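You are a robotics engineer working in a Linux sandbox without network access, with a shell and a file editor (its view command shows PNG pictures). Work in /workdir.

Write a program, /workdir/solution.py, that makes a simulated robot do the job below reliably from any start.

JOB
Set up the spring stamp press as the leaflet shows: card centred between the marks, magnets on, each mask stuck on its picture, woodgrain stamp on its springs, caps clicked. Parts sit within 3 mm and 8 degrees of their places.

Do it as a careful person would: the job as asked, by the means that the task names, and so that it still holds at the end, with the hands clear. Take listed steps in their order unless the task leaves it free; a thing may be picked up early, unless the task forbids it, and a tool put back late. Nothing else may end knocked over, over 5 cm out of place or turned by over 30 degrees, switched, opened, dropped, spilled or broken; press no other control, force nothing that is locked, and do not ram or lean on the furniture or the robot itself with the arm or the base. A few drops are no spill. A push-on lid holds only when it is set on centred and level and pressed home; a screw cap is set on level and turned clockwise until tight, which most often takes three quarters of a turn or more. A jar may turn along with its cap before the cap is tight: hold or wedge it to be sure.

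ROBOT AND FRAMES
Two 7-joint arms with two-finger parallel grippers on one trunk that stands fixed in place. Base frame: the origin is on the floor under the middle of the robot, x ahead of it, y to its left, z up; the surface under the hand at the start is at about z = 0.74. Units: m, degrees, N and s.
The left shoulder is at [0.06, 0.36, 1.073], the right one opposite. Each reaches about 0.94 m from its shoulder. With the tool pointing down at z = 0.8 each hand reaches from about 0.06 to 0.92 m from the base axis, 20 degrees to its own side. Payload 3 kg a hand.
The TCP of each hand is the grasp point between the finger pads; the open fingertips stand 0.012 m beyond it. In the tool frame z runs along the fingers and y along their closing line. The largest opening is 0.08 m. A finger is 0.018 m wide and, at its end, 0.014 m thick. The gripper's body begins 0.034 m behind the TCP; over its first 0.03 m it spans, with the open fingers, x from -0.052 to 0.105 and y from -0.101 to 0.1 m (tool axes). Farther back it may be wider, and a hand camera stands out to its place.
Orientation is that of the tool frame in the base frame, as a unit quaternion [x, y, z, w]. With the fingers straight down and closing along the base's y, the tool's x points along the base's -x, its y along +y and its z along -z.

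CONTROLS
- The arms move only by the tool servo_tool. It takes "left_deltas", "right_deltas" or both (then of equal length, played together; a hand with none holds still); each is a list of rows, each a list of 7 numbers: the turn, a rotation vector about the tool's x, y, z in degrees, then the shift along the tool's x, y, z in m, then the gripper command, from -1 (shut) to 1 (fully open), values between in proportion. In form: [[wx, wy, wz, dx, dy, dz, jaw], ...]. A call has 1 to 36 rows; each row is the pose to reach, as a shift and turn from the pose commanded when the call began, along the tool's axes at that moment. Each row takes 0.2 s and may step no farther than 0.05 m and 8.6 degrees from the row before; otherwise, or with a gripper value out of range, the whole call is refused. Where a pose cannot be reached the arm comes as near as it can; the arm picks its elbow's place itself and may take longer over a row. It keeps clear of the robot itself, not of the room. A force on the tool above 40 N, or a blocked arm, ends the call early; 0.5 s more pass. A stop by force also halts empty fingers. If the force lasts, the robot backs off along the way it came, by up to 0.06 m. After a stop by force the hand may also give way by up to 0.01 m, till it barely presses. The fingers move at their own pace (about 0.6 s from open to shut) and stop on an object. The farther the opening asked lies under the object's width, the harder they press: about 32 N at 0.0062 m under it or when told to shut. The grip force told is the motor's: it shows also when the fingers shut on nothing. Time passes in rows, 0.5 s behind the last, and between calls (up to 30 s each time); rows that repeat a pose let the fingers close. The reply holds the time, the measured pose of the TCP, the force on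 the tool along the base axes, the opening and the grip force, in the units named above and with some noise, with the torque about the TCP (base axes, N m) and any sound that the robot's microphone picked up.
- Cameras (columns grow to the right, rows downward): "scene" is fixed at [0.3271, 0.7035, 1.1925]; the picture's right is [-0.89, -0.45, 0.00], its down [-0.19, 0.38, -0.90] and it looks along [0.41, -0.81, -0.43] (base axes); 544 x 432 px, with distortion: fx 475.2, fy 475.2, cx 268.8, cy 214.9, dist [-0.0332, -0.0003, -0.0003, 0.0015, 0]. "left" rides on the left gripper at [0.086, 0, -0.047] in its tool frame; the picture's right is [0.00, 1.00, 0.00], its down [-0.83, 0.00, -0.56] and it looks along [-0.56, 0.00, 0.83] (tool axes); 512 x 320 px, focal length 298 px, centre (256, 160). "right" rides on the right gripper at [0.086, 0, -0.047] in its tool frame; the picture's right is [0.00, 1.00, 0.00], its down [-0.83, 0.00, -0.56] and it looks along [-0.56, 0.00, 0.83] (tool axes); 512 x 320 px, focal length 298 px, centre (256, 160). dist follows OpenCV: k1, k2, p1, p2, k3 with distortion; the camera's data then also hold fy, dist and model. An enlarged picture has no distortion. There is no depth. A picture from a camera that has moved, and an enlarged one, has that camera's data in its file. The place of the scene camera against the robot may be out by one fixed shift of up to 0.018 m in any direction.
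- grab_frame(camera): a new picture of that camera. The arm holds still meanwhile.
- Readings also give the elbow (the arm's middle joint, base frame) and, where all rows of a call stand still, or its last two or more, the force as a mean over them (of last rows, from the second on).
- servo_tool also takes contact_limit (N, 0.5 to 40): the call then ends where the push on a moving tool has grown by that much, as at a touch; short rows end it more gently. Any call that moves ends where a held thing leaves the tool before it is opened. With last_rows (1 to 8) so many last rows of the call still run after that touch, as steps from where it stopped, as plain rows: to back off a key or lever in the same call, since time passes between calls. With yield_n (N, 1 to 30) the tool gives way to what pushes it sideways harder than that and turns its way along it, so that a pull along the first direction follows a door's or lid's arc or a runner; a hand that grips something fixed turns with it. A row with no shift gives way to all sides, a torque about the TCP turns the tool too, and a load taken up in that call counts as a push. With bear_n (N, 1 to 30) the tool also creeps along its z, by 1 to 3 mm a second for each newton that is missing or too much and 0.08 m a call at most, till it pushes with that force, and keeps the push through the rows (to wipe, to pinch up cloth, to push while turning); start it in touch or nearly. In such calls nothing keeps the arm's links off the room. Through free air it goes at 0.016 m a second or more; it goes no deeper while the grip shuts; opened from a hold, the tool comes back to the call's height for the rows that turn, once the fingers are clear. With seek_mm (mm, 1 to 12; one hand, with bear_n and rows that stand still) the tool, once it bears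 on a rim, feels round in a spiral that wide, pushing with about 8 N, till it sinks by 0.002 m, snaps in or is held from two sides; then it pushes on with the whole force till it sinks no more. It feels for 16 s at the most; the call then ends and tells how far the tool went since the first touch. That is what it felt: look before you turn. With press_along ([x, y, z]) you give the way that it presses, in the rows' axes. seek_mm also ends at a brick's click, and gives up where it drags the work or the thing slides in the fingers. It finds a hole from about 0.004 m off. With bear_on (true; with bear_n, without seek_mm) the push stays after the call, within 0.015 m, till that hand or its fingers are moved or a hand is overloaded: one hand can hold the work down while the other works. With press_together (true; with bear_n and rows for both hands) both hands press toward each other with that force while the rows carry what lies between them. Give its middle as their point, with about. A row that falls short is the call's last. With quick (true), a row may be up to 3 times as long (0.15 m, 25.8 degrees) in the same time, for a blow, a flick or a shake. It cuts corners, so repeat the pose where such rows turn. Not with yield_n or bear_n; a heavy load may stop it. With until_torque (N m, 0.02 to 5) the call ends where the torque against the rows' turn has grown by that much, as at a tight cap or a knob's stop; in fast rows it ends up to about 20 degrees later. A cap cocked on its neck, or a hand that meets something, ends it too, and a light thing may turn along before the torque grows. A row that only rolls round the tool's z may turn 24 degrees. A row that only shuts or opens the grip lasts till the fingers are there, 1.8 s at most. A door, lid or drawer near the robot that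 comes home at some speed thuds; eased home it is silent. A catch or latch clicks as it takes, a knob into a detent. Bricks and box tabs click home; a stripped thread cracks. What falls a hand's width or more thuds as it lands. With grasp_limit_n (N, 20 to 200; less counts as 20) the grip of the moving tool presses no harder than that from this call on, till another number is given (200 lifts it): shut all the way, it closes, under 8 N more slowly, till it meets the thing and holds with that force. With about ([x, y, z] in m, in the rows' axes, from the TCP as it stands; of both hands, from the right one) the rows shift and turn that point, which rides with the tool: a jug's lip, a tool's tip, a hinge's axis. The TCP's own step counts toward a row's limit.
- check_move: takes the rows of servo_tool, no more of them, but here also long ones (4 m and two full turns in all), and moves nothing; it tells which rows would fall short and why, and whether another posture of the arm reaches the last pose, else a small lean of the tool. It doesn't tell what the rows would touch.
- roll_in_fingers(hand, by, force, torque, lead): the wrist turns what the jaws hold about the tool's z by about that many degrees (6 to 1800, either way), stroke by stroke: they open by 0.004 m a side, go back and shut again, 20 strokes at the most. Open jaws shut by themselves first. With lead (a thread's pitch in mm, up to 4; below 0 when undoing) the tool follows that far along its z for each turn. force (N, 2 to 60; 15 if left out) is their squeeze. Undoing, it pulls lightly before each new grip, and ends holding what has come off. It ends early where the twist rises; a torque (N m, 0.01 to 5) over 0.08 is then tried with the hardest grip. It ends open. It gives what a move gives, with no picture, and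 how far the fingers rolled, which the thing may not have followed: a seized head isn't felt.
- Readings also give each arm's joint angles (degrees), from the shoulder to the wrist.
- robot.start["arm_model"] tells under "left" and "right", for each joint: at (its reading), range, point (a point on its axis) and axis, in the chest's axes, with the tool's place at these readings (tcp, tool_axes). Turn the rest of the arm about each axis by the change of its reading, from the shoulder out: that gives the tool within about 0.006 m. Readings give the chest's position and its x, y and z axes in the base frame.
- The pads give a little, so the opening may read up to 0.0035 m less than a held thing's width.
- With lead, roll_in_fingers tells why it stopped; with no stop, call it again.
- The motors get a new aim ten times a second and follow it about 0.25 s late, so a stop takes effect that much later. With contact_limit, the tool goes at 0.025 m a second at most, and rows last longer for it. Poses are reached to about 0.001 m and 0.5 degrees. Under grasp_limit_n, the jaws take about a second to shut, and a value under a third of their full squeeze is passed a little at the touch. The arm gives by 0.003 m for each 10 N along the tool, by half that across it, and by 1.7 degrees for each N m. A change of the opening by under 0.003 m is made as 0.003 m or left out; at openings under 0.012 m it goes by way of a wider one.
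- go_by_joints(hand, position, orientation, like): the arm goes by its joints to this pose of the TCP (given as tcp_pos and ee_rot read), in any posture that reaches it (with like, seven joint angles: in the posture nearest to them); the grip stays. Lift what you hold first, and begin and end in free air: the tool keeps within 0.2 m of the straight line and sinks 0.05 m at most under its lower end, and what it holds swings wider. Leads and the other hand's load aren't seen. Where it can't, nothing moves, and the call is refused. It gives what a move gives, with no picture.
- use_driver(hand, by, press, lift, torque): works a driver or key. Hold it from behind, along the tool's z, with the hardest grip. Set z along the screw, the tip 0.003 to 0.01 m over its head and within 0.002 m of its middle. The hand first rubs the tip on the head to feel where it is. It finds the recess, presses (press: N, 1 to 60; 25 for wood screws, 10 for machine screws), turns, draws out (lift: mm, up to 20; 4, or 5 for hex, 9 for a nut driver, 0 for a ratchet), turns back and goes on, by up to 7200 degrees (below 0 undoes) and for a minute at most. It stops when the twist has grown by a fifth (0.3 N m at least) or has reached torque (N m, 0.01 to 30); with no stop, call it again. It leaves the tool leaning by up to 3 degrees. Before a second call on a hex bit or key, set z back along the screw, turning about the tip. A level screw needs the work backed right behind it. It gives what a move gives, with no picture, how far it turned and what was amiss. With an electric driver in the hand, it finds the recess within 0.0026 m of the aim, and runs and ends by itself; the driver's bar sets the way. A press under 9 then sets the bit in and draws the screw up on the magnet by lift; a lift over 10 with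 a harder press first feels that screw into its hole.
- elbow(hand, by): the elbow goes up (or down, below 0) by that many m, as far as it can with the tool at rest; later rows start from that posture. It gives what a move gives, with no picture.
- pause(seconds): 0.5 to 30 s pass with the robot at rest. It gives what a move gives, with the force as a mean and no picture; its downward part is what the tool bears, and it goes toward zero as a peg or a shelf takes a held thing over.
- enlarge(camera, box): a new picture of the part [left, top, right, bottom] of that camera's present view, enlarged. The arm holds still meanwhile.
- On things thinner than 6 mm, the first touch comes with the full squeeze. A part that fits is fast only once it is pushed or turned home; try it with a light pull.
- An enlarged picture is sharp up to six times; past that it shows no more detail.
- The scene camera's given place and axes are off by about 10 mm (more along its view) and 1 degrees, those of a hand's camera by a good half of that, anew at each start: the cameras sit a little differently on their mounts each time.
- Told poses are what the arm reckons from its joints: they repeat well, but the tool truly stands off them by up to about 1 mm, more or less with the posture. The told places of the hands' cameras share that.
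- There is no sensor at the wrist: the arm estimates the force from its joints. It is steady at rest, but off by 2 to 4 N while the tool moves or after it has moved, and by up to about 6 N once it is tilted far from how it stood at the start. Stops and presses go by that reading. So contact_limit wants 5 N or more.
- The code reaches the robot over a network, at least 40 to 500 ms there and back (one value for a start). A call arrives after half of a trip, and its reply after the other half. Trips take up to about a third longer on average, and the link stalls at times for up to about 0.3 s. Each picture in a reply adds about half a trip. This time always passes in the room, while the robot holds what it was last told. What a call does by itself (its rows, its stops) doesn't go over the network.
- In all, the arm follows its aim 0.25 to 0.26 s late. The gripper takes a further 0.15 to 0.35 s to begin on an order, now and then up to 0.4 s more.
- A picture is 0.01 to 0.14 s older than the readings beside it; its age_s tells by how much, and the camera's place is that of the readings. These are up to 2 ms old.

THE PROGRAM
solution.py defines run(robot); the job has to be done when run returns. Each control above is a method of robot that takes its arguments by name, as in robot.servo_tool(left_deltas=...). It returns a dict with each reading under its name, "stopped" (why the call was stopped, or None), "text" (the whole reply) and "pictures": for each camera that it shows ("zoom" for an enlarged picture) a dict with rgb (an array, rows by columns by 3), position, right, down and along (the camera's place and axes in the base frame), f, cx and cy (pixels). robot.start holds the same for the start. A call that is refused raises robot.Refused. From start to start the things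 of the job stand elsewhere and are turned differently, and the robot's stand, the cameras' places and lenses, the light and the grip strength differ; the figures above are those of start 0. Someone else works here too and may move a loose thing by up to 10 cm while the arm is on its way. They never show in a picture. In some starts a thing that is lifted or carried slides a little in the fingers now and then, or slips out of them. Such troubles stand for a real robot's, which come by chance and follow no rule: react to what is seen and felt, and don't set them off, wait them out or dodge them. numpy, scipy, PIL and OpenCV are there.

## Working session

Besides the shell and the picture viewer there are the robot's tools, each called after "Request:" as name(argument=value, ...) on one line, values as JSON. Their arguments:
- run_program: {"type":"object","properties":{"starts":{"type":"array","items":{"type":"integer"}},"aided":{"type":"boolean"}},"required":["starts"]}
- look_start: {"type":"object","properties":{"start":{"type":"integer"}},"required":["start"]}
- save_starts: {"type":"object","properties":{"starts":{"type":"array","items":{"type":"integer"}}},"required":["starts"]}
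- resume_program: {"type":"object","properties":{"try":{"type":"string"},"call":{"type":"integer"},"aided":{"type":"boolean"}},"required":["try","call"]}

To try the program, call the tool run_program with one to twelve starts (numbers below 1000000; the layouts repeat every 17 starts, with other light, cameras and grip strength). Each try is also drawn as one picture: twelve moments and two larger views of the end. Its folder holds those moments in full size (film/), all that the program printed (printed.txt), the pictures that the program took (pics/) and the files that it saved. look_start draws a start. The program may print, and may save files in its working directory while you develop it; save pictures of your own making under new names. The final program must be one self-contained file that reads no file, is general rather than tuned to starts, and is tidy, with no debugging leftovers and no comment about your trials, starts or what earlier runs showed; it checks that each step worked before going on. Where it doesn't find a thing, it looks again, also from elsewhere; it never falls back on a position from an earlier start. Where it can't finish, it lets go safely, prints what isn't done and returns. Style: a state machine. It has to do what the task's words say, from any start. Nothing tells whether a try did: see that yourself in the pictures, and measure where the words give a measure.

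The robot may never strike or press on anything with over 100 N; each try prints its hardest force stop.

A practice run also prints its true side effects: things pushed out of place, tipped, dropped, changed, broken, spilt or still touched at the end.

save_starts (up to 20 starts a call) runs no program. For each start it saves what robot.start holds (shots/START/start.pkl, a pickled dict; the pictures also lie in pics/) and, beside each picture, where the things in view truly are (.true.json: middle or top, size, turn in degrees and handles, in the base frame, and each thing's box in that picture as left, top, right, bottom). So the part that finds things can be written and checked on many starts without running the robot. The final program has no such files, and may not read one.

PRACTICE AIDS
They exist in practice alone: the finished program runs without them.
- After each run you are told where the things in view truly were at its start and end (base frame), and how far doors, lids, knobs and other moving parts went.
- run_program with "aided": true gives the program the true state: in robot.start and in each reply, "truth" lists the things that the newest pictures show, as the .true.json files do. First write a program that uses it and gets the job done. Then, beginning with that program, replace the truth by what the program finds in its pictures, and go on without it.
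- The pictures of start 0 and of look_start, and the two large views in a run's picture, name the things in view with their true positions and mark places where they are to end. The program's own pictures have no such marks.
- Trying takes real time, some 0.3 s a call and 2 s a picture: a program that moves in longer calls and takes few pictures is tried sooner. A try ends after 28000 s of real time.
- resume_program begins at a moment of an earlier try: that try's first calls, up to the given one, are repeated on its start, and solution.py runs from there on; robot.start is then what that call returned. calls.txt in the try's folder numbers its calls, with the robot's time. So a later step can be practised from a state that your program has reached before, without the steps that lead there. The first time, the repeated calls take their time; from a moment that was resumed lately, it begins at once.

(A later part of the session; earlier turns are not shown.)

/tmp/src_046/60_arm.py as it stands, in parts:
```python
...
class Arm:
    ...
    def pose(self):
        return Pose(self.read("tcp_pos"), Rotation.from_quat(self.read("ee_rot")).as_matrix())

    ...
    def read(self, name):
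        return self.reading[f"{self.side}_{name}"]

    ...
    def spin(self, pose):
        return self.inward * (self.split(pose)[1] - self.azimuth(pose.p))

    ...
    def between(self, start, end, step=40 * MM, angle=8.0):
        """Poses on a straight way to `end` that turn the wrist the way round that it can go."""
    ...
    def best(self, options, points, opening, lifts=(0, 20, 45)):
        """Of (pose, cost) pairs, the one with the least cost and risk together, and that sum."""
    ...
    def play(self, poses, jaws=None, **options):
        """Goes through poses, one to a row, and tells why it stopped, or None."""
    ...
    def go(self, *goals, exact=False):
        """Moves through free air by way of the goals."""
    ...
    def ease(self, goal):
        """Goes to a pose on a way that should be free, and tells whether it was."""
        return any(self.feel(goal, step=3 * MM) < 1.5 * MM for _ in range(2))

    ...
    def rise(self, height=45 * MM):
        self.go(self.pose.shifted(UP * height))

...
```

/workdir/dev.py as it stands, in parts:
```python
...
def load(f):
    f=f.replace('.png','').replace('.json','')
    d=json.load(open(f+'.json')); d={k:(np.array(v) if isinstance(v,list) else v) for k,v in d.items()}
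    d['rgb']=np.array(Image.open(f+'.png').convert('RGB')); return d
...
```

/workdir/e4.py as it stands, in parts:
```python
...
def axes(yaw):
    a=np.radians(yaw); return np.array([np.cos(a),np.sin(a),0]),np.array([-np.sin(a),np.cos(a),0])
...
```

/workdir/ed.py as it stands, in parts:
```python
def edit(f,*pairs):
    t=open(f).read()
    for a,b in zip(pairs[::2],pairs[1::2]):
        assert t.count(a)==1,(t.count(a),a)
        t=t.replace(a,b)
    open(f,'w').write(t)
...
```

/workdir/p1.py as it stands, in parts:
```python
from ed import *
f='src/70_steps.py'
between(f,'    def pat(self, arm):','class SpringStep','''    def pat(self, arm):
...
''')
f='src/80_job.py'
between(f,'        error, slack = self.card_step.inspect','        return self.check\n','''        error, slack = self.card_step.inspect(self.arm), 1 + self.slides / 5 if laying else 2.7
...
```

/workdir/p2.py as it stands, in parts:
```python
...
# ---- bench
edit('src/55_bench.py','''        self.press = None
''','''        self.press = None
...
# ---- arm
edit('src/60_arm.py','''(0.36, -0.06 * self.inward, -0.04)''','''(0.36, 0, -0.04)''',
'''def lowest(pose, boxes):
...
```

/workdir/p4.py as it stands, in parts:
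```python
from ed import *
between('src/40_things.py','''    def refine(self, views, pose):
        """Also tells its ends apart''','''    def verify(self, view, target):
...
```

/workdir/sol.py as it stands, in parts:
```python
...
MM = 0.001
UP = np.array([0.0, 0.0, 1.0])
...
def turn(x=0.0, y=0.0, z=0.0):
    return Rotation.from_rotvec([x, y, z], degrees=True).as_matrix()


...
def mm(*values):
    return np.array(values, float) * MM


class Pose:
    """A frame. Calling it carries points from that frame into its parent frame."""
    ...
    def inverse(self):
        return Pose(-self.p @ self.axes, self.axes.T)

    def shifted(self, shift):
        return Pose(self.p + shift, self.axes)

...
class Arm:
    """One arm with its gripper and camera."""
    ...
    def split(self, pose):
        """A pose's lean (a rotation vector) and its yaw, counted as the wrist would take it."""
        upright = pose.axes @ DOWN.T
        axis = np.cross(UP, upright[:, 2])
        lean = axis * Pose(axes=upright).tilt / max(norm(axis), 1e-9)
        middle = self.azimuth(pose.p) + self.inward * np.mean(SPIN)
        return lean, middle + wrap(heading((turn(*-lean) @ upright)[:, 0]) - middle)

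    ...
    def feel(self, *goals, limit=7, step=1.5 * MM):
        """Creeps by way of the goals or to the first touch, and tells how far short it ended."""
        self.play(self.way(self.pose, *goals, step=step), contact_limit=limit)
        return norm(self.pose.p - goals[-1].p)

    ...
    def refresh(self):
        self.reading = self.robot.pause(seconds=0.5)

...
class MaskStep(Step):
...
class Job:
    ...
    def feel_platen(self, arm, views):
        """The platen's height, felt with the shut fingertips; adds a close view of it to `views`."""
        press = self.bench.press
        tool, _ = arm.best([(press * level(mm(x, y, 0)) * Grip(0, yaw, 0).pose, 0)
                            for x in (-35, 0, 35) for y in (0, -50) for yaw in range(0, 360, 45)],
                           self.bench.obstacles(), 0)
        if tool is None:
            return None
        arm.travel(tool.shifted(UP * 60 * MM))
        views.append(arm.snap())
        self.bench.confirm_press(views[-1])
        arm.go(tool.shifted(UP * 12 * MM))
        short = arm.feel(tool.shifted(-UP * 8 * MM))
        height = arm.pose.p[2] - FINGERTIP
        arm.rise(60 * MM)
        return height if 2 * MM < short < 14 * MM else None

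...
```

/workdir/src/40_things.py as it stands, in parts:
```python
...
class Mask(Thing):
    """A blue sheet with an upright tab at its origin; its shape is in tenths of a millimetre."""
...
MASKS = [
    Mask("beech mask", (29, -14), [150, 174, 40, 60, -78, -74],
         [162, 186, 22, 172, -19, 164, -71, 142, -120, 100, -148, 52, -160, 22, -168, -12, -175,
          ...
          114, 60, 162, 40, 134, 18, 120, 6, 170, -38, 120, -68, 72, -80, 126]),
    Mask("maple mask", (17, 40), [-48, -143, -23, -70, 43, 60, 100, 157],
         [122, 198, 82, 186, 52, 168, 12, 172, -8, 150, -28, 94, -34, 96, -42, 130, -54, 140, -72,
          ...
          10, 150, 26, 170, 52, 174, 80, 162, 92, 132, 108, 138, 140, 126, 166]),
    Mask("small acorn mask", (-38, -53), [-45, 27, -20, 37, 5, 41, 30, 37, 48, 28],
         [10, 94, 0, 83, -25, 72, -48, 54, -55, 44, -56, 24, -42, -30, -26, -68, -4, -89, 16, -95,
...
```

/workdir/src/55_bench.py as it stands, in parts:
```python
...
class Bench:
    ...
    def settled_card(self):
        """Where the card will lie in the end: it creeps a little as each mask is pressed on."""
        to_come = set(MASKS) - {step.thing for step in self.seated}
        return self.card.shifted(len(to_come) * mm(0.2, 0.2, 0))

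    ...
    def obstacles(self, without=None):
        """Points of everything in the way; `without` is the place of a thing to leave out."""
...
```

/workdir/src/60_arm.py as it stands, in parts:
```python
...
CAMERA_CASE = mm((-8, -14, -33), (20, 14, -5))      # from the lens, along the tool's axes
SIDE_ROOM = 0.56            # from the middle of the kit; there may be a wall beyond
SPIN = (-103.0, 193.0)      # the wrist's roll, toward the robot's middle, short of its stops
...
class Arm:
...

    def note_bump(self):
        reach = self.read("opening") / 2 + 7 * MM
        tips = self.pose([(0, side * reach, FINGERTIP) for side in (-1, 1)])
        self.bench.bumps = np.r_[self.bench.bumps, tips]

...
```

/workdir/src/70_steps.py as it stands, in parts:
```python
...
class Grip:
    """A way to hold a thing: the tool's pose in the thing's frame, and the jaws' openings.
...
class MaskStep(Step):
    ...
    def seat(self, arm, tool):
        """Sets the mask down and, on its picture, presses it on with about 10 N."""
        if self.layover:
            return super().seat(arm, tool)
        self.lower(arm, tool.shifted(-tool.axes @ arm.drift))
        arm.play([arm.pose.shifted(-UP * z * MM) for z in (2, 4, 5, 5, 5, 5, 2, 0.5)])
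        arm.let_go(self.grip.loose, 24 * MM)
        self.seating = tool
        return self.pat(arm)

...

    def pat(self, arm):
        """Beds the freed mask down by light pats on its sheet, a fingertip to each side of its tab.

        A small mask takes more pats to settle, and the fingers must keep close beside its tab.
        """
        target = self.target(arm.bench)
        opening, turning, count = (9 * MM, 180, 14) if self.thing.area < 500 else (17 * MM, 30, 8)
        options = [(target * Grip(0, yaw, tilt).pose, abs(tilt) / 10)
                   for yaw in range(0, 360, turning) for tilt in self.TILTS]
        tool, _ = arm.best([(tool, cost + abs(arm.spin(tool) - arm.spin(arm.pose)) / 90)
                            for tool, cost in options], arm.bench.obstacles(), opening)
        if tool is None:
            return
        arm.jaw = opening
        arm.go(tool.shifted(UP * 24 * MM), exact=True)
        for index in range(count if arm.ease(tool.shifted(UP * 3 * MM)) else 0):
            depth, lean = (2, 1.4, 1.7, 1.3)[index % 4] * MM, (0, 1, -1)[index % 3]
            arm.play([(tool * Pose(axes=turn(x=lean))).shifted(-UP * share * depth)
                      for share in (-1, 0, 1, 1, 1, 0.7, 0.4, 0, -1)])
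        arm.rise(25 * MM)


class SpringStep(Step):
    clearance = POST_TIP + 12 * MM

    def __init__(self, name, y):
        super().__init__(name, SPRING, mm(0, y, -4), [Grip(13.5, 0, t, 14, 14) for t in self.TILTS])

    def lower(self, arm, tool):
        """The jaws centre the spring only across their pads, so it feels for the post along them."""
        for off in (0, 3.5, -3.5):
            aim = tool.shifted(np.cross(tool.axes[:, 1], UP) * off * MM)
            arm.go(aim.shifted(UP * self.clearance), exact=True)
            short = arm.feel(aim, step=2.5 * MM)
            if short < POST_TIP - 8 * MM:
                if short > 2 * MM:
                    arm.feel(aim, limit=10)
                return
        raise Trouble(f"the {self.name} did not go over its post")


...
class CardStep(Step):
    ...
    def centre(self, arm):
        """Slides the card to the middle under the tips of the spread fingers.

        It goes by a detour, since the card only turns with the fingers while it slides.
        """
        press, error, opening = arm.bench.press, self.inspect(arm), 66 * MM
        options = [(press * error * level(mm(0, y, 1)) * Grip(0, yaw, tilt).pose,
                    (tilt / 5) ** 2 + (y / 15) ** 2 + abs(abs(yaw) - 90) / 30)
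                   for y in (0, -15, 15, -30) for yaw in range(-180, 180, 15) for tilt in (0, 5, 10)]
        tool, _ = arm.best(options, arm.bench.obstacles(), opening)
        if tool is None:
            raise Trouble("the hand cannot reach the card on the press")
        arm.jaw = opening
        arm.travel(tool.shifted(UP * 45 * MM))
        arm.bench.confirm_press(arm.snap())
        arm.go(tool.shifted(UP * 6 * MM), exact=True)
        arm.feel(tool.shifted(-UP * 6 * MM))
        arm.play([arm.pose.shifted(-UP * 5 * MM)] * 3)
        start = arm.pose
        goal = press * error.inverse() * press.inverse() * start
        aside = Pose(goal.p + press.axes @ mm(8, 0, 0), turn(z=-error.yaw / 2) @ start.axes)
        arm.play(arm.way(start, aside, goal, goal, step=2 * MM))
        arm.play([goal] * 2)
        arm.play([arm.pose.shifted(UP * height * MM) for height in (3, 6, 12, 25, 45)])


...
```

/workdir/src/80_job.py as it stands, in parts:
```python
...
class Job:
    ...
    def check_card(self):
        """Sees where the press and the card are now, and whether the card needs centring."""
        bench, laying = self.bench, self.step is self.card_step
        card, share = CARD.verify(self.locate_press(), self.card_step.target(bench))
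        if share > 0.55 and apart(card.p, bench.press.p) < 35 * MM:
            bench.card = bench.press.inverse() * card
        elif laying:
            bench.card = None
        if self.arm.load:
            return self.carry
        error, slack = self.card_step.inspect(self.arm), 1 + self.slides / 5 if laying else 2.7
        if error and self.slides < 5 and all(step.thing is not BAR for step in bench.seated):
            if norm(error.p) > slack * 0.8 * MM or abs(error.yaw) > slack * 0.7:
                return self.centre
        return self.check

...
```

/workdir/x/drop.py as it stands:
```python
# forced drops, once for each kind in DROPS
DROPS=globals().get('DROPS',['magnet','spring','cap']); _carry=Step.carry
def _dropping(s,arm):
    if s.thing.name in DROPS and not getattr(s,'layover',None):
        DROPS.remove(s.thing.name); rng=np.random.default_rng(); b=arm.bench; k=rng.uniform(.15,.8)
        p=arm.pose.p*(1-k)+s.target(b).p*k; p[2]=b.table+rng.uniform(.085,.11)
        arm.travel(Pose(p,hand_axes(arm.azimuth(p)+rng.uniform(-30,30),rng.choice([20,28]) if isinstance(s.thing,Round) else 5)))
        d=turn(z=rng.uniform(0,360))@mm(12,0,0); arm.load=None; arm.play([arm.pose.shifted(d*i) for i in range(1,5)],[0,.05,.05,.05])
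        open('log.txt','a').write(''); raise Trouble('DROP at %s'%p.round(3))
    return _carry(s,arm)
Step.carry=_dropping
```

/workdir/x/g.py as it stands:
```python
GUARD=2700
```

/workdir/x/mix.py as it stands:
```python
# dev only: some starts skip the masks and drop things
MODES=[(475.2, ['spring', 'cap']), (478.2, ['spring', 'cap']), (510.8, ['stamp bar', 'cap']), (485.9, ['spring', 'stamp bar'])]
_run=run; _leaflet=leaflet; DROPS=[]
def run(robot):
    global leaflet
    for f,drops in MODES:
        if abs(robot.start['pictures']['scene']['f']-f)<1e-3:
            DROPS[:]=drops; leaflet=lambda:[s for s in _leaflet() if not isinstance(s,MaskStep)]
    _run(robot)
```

View /workdir/v/a.png

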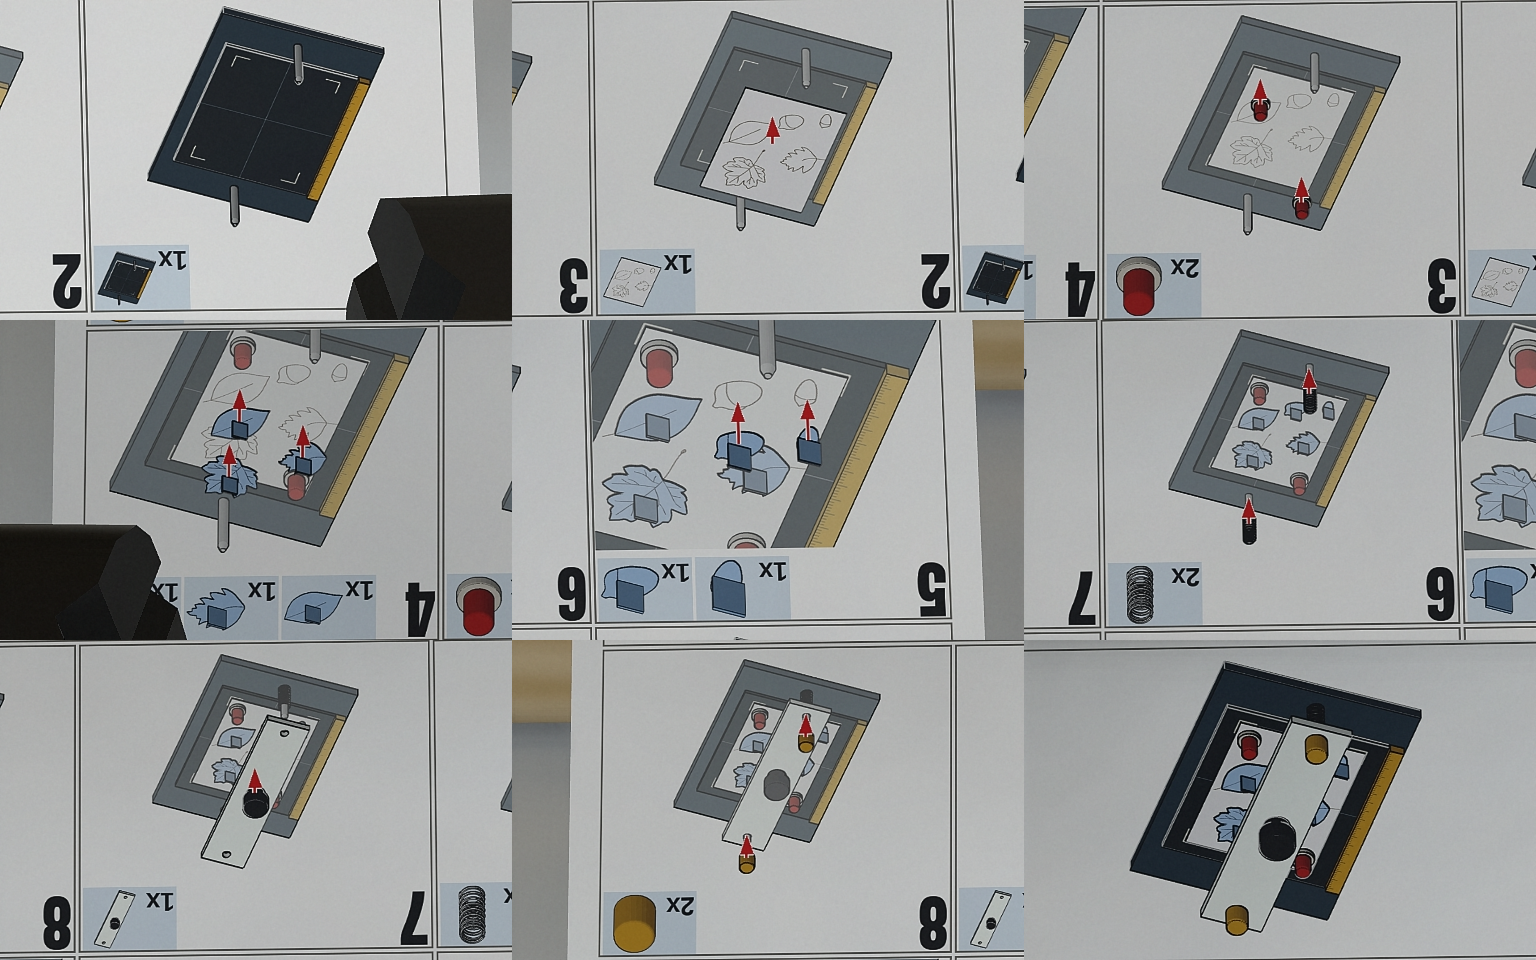

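```bash
cd /workdir; for s in 22 33; do echo == $s; awk '{r=$NF; t=substr($(NF-2),2); if (t>0) printf "%s %s %.0f | ", $1, $2, r/t}' runs/046_start$s/times.txt | tail -c 1500; echo; done
```

```text
== 22
1 calibrate:card 1 | 2 calibrate:card 1 | 3 calibrate:card 1 | 
== 33
1 calibrate:card 1 | 2 calibrate:card 1 | 3 calibrate:card 1 | awk: cmd. line:1: (FILENAME=runs/046_start22/times.txt FNR=4) fatal: division by zero attempted
awk: cmd. line:1: (FILENAME=runs/046_start33/times.txt FNR=4) fatal: division by zero attempted
```

```bash
cd /workdir && python3 - <<'EOF'
for s in (22,26,33):
    out=[];last=None
    for l in open(f'runs/046_start{s}/times.txt'):
        w=l.split(); t=float(w[-3][1:]); r=float(w[-1]); tag=' '.join(w[1:-5])
        if t>0.5 and w[-5]=='servo_tool':
            if tag!=last: out.append('\n'+tag+':'); last=tag
            out.append('%.0f'%(r/t))
    txt=' '.join(out).split('\n'); print('==',s); print('\n'.join(txt[-9:]))
EOF
grep -E "large|mask \(" runs/046_start22/log.txt | tail -3 | cut -c1-200; tail -5 runs/046_start22/log.txt | cut -c1-200; cat x/log.py | head -80
```

```text
== 22
pick:small acorn mask: 1 1 1 1 1 
carry:small acorn mask: 1 
seat:small acorn mask: 1 1 2 14 24 21 16 7 1 1 1 1 1 1 1 1 1 1 1 1 1 1 
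check_card:small acorn mask: 1 
check:small acorn mask: 1 
find:large acorn mask: 1 
pick:large acorn mask: 1 1 1 1 1 1 
carry:large acorn mask: 1 
seat:large acorn mask: 1 1 2 14 27 21 23 54 86 99 93 72 84 85 80 84
== 26
pick:birch mask: 1 0 1 1 1 1 
carry:birch mask: 1 
seat:birch mask: 1 2 1 1 1 1 1 1 1 1 1 2 1 1 1 1 1 1 
check_card:birch mask: 1 
check:birch mask: 0 
find:maple mask: 0 
pick:maple mask: 1 1 1 1 1 1 1 
carry:maple mask: 1 
seat:maple mask: 1 1 1 2 7 20 25 23 20 9 5 25 25 25 29 24 26 31 26 32 26 26 21 25 33 29 24 28 23 26 29 22 27 35 36 23 24 23
== 33
seat:maple mask: 1 1 1 2 13 19 22 17 19 8 1 1 1 1 1 1 1 1 
check_card:maple mask: 1 
centre:maple mask: 1 1 11 29 22 22 39 
check_card:maple mask: 48 
check:maple mask: 47 
find:small acorn mask: 49 46 
pick:small acorn mask: 42 54 44 45 49 
carry:small acorn mask: 49 
seat:small acorn mask: 46 39 58 47 47 65
 419 #240 find:small acorn mask (745.1 217.1 747.5 | -70.4 t0.0) err(-0.9 1.1 -0.5 y-0.4 t0/0)
 491 #278 find:large acorn mask (737.1 276.4 747.5 | -94.9 t0.0) err(0.1 0.4 -0.5 y0.1 t0/0)
 542 #303 END real 2835 ['large acorn mask', 'far spring', 'near spring', 'stamp bar', 'far cap', 'near cap'] card 1.4/0 1.1/0 1.1/0 1.5/0 1.3/0 0.6/0 mag 0.5 1.5
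 507 #287   held (-0.8 -0.2 -1.4 | -0.1 t0.2) err(-0.4 1.3 1.4 y0.1 t0/2) op 0.0003 conf (0.4 -0.1 0.0 | -0.0 t0.0) 0.99
 512 #289     feel short 5.9  [2.4, 1.3, 1.3]
 521 #294     feel short 0.5  [1.3, -0.1, 0.1]
 542 #303 GUARD
 542 #303 END real 2835 ['large acorn mask', 'far spring', 'near spring', 'stamp bar', 'far cap', 'near cap'] card 1.4/0 1.1/0 1.1/0 1.5/0 1.3/0 0.6/0 mag 0.5 1.5
import os
SAVE=True
def _tap(cls,name,fn):
    old=getattr(cls,name)
    def new(s,*a,**k):
        r=old(s,*a,**k); fn(s,r,*a); return r
    new.__name__=name; setattr(cls,name,new)
TN={'magnet':'knob magnet','spring':'coil','cap':'post cap','card':'card panel','stamp bar':'stamp bar'}
def tru(robot,thing,near):
    T=[t for t in robot.last if TN.get(thing.name,thing.name) in t['name']]
    if not T: return '?'
    t=min(T,key=lambda t:norm(np.array(t['centre'])-near.p)); c=near(mm(0,0,{'magnet':10,'spring':16,'cap':9,'card':-.5,'stamp bar':15.5}.get(thing.name,8)))
    return 'err(%.1f %.1f %.1f y%.1f t%.0f/%.0f)'%(*(c-t['centre'])*1e3,0 if isinstance(thing,Round) else wrap(near.yaw-t['yaw']),near.tilt,t.get('tilt',0))
def final(robot):
    T=lambda n:[level(t['centre'],t['yaw']) for t in robot.T(n)]
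    if not T('stamp press') or not T('card panel'): return ''
    P,C=T('stamp press')[0],T('card panel')[0]; e=P.inverse()*C; o='card %.1f/%.0f'%(apart(e.p,(0,0,0))*1e3,e.yaw)
    for m in MASKS:
        for q in T(m.name): e=C.inverse()*q; o+=' %.1f/%.0f'%(apart(e.p,m.place)*1e3,e.yaw) if apart(e.p,m.place)<.1 else ''
    return o+' mag '+' '.join('%.1f'%(1e3*min(apart(C.local(q.p),mm(42*k,-55*k,0)) for k in (1,-1))) for q in T('magnet'))
def run(robot):
    robot=Rec(robot); out=open('log.txt','w'); os.makedirs('st',exist_ok=True)
    THINGS={t.name:t for t in (CARD,BAR,MAGNET,SPRING,CAP,*MASKS)}
    class P(pickle.Pickler):
        def persistent_id(s,o):
            if o is robot: return ('robot',)
            if isinstance(o,type) and globals().get(o.__name__) is o: return ('class',o.__name__)
            if isinstance(o,(Card,Bar,Round,Mask)): return ('thing',o.name)
    class U(pickle.Unpickler):
        def persistent_load(s,i): return robot if i[0]=='robot' else globals()[i[1]] if i[0]=='class' else THINGS[i[1]]
    RES=globals().get('RESUME')
    if RES:
        import glob; d,robot.start,robot.n,name=U(open(glob.glob('/workdir/runs/%s*/st/%d_*'%RES)[0],'rb')).load()
        J=Job(robot); J.__dict__.update(d)
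        fresh={s.name:s for s in leaflet()}
        for s in J.steps: s.__dict__.update({k:v for k,v in fresh[s.name].__dict__.items() if k not in s.__dict__ or k=='grips'})
        for side,a in J.arms.items(): a.__dict__.update({k:v for k,v in Arm(robot,side,J.bench).__dict__.items() if k not in a.__dict__})
        J.bench.__dict__.update({k:v for k,v in Bench().__dict__.items() if k not in J.bench.__dict__})
    else: J=Job(robot); name='calibrate'
    def save(n):
        if n in('stand_up','begin','find','centre','pick','carry','seat','check_card'):
            with open('st/%d_%s'%(robot.n,n),'wb') as f: P(f).dump(({k:v for k,v in J.__dict__.items() if k!='state'},robot.start,robot.n,n))
    def say(*a): print('%4.0f #%d'%(max(x.reading['clock'] for x in J.arms.values()),robot.n),*a,file=out,flush=True)
    def wrapstate(n):
        old=getattr(Job,n)
        def new(s):
            robot.tag=n+':'+(s.steps[0].name if s.steps else ''); st=s.steps[0] if s.steps else None
            if SAVE: save(n)
            try: r=old(s)
            except Exception as e: say('!!',robot.tag,repr(e)[:200]); raise
            if n=='stand_up': say('STAND',fmt(st.found),st.found.axes[:,2].round(2),robot.now(TN[st.thing.name])[:150],'->',r.__name__)
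            if n=='audit': say('AUDIT',[x.name for x in s.steps[:-3]])
            if n=='find': say(robot.tag,fmt(st.found),tru(robot,st.thing,st.found))
            if n=='pick': say('  pick',fmt(st.found),tru(robot,st.thing,st.found),'op',s.arm.read('opening'),'hand yaw %.0f tilt %.0f'%(wrap(s.arm.split(s.arm.pose)[1]),np.degrees(np.arcsin(s.arm.pose.axes[2,0]))*-1),'layover' if getattr(st,'layover',None) else '')
            if n=='carry' and st.grip: say('  held',fmt(st.grip.pose*s.arm.load[1]),tru(robot,st.thing,s.arm.pose*s.arm.load[1]),'op',s.arm.read('opening'),CONF[0])
            if n=='carry' and not st.grip: say('  held',CONF[0])
            if n=='check_card': CONF[1]='card %s press %s'%(fmt(s.bench.card),fmt(s.bench.press))
            if n=='check_card' and r.__name__!='check': say('  '+CONF[1],'->',r.__name__)
            if n=='check': e=CONF[2]; say('  check',fmt(e),e and tru(robot,st.thing,st.target(s.bench)*e),CONF[1],'->',r.__name__)
            if n in('calibrate','draw_nearer'): say(n,fmt(s.bench.press),robot.now('stamp press'),[round(a.platen*1e3,1) for a in s.arms.values()])
            return r
        new.__name__=n; setattr(Job,n,new)
    for n in 'stand_up audit calibrate draw_nearer begin find pick carry seat check_card check centre recover finish'.split(): wrapstate(n)
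    def felt(a,r,goal,*k):
        if robot.tag.startswith('seat') or r>.0015: say('    feel short %.1f'%(r*1e3),a.reading.get('heard',''),a.read('ft_force'))
    _tap(Arm,'feel',felt)
    def played(a,r,*k):
        if r and 'changed by as much' not in r: say('    STOP',r[:200])
        elif a.reading.get('heard') and not robot.tag.endswith('cap'): say('    HEARD',a.reading['heard'])
    _tap(Arm,'play',played)
    oldc=Bench.confirm_press
    def conf(b,v):
        p=b.press; q,sh=fit([v],b.press_model,p,"xyZ",(4,2,1.5),.7,damping=1); CONF[0]='conf %s %.2f'%(fmt(p.inverse()*q),sh)
        if sh<.6: say('    '+CONF[0])
        oldc(b,v)
    Bench.confirm_press=conf; CONF=['','',None]
    for c in (Step,CardStep): _tap(c,'inspect',lambda s,r,*a:CONF.__setitem__(2,r))
    oldview=Arm.view
    def view(a,p):
        v=oldview(a,p)
```

```bash
cd /workdir && python3 - <<'EOF'
from ed import *
edit('src/60_arm.py','''    def note_bump(self):''','''    def downward(self):
        """The way to aim so as to press straight down: under a load the arm gives outward too."""
        inward = (self.shoulder - self.pose.p) * (1, 1, 0)
        return SLANT * inward / norm(inward) - UP

    def note_bump(self):''','''SIDE_ROOM = ''','''SLANT = 0.25
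SIDE_ROOM = ''')
edit('src/70_steps.py','''arm.play([arm.pose.shifted(-UP * z * MM) for z in (2, 4''','''arm.play([arm.pose.shifted(arm.downward() * z * MM) for z in (2, 4''')
between('src/70_steps.py','''    def pat(self, arm):''','''class SpringStep''','''    def pat(self, arm):
        """Beds the freed mask down by light pats on its sheet, a fingertip to each side of its tab.

        On a small mask the fingers must keep close beside the tab.
        """
        target, small = self.target(arm.bench), self.thing.area < 500
        options = []
        for yaw, tilt in itertools.product(range(0, 360, 15), self.TILTS):
            tool, askew = target * Grip(0, yaw, tilt).pose, abs(np.sin(np.radians(yaw)))
            turning = abs(arm.spin(tool) - arm.spin(arm.pose))
            options.append((tool, abs(tilt) / 5 + 4 * small * askew + turning / 90))
        tool, _ = arm.best(options, arm.bench.obstacles(), 17 * MM)
        if tool is None:
            return
        arm.jaw = (9 + 9 * abs(tool.axes[:, 1] @ target.axes[:, 0]) if small else 17) * MM
        arm.go(tool.shifted(UP * 24 * MM), exact=True)
        for index in range(8 if arm.ease(tool.shifted(UP * 3 * MM)) else 0):
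            depth, lean = (2, 1.4, 1.7, 1.3)[index % 4] * MM, (0, 1, -1)[index % 3]
            arm.play([(tool * Pose(axes=turn(x=lean))).shifted(arm.downward() * share * depth)
                      for share in (-1, 0, 1, 1, 1, 0.7, 0.4, 0, -1)])
        arm.rise(25 * MM)


''')
s=open('src/40_things.py').read()
i=s.index('    Mask("maple mask"'); j=s.index('    Mask("small acorn'); k=s.index('    Mask("beech mask"')
s=s[:k]+s[i:j]+s[k:i]+s[j:]; open('src/40_things.py','w').write(s)
edit('src/70_steps.py','''        goal = press * error.inverse() * press.inverse() * start
''','''        goal = press * Pose(mm(0.5, 0, 0)) * error.inverse() * press.inverse() * start
''','''It goes by a detour, since the card only turns with the fingers while it slides.
''','''It goes by a detour, since the card only turns with the fingers while it slides, and
        stops a little short, since the card follows them as they lift.
''')
edit('src/55_bench.py','mm(0.2, 0.2, 0)','mm(0.1, 0.1, 0)')
edit('src/80_job.py','if laying else 2.7','if laying else 3')
EOF
cat ed.py; sed -n '/def pat/,/^class SpringStep/p' src/70_steps.py | tail -8; head -8 runs/046_start28/log.txt | cut -c1-250; sed -n 20,30p runs/046_start28/times.txt; grep -n "not shut" -B3 -A3 runs/046_start26/log.txt | cut -c1-220
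```

```text
def edit(f,*pairs):
    t=open(f).read()
    for a,b in zip(pairs[::2],pairs[1::2]):
        assert t.count(a)==1,(t.count(a),a)
        t=t.replace(a,b)
    open(f,'w').write(t)
def between(f,a,b,new):
    t=open(f).read(); assert t.count(a)==1,(t.count(a),a)
    i=t.index(a); j=t.index(b,i) if b else len(t)
    open(f,'w').write(t[:i]+new+t[j:])
        for index in range(8 if arm.ease(tool.shifted(UP * 3 * MM)) else 0):
            depth, lean = (2, 1.4, 1.7, 1.3)[index % 4] * MM, (0, 1, -1)[index % 3]
            arm.play([(tool * Pose(axes=turn(x=lean))).shifted(arm.downward() * share * depth)
                      for share in (-1, 0, 1, 1, 1, 0.7, 0.4, 0, -1)])
        arm.rise(25 * MM)


class SpringStep(Step):
  55 #26     STOP stopped in row 10 (right hand): the force on the tool passed its limit at 40 N (the readings are from after the stop); the commanded pose is now the measured one
  55 #26     feel short 8.5  [0.3, 0.0, 0.1]
 102 #53     feel short 8.2  [0.6, -2.1, 0.8]
 103 #54 calibrate (685.2 -54.5 755.9 | -89.1 t0.0) (685.0 -55.0 773.0 y-89.0 t0) [np.float64(755.9), np.float64(754.8)]
 103 #54 draw_nearer (685.2 -54.5 755.9 | -89.1 t0.0) (685.0 -55.0 773.0 y-89.0 t0) [np.float64(755.9), np.float64(754.8)]
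 108 #58 find:card (562.1 101.8 764.7 | -89.6 t0.0) err(0.1 -0.2 0.2 y0.4 t0/0)
 129 #67   pick (562.3 101.7 764.2 | -89.6 t0.0) err(-19.7 -2.3 -55.3 y-2.6 t0/30) op 0.0 hand yaw -90 tilt 0 
 132 #69   held conf (-0.1 -0.2 0.0 | 0.0 t0.0) 1.00
20 calibrate:card grab_frame 32.9 +0.0 real 0.8
21 calibrate:card servo_tool 34.5 +1.6 real 1.2
22 calibrate:card grab_frame 34.5 +0.0 real 0.8
23 calibrate:card servo_tool 51.5 +17.0 real 10.4
24 calibrate:card grab_frame 51.5 +0.0 real 1.7
25 calibrate:card servo_tool 52.9 +1.4 real 1.1
26 calibrate:card servo_tool 55.3 +2.4 real 1.8
27 calibrate:card servo_tool 56.5 +1.2 real 1.0
28 calibrate:card elbow 58.0 +1.5 real 1.0
29 calibrate:card servo_tool 61.6 +3.6 real 3.4
30 calibrate:card servo_tool 64.7 +3.1 real 2.2
15- 234 #117     feel short 0.4  [1.3, 1.0, 0.7]
16- 243 #123   check (-0.2 -0.6 0.0 | -0.0 t0.0) err(-0.2 0.6 0.9 y0.0 t0/0) card (-0.6 -0.4 1.0 | 0.5 t0.0) press (677.9 -115.6 755.9 | -89.0 t0.0) -> begin
17- 246 #126 find:near magnet (605.0 -363.3 747.0 | 0.0 t0.0) err(0.0 -0.3 -1.0 y0.0 t0/0)
18: 259 #133 !! pick:near magnet Trouble('the fingers did not shut on the magnet')
19- 266 #139   check None None card (-0.7 -0.3 1.0 | 0.5 t0.0) press (677.7 -115.7 755.9 | -89.0 t0.0) -> find
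20- 269 #142 find:near magnet (605.1 -363.0 748.0 | 0.0 t0.0) err(0.1 -0.0 -0.0 y0.0 t0/0)
21- 281 #148   pick (605.2 -362.9 747.6 | 0.0 t0.0) err(0.2 0.1 -30.4 y0.0 t0/0) op 0.0122 hand yaw 0 tilt -0 
```

```bash
cd /workdir && python3 - <<'EOF'
from ed import *
edit('src/80_job.py','short = arm.feel(tool.shifted(-UP * 8 * MM))','short = arm.feel(tool.shifted(-UP * 8 * MM), step=MM)')
EOF
cat > x/calm3.py <<'EOF'
# dev only: logs the cost of each pat; pats the other masks while the simulator is slow
_std=MaskStep.pat
def _pat(self,arm):
    global SLANT
    robot=arm.robot; out=open('taps.txt','a'); play=Arm.play; costs=[]
    def timed(a,poses,*k,**o):
        r=play(a,poses,*k,**o); costs.append('%s%.0f'%('' if len(poses) in(8,9) and not o else '.',robot.real/max(robot.took,.1))); costs.append('t%.0f o%.0f'%(180-a.pose.tilt,a.jaw*1e3)) if o else 0; return r
    Arm.play=timed
    try:
        for s in [self]+[s for s in arm.bench.seated if isinstance(s,MaskStep)][::-1]+[self]:
            costs.clear(); _std(s,arm); arm.refresh(); c=robot.real/max(robot.took,.1)
            print(SLANT,self.name[:5],s.name[:5],*costs,'=> %.0f'%c,file=out,flush=True)
            if c<6: break
    finally: Arm.play=play
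MaskStep.pat=_pat
_run3=run
def run(robot):
    global SLANT
    SLANT=(0.2,0.4)[int(round(robot.start['pictures']['scene']['f']*10))%2]
    _run3(robot)
EOF
echo "GUARD=2000" > x/g.py; python3 - <<'EOF'
import json,glob,pickle
for f in sorted(glob.glob('/workdir/shots/*/start.pkl'),key=lambda f:int(f.split('/')[-2])):
    v=pickle.load(open(f,'rb'))['pictures']['scene']['f']; print(f.split('/')[-2],v,int(round(v*10))%2,end=' | ')
EOF
./build x/dev.py x/log.py x/calm3.py x/mix.py x/drop.py x/g.py; N=150 timeout 300 python3 fake.py 039_start9 2>&1 | tail -5; python3 -m pyflakes sol.py 2>/dev/null | head
```

```text
0 475.2 0 | 1 557.7 1 | 2 478.2 0 | 3 471.4 0 | 4 487.9 1 | 5 469.4 0 | 6 516.5 1 | 7 510.8 0 | 8 467.2 0 | 9 566.0 0 | 10 485.9 1 | 11 532.5 1 | 12 472.3 1 | 13 533.2 0 | 14 542.3 1 | 15 463.0 0 | 16 485.5 1 | calib !the press do not agree recov calib !the press do not agree recov calib !the press do not agree recov SKIP card begin find pick carry !no longer
```

```bash
cd /workdir
tail -c 300 solution.py
```

```text
nce(s.thing,Round) else 5)))
        d=turn(z=rng.uniform(0,360))@mm(12,0,0); arm.load=None; arm.play([arm.pose.shifted(d*i) for i in range(1,5)],[0,.05,.05,.05])
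        open('log.txt','a').write(''); raise Trouble('DROP at %s'%p.round(3))
    return _carry(s,arm)
Step.carry=_dropping


GUARD=2000
```

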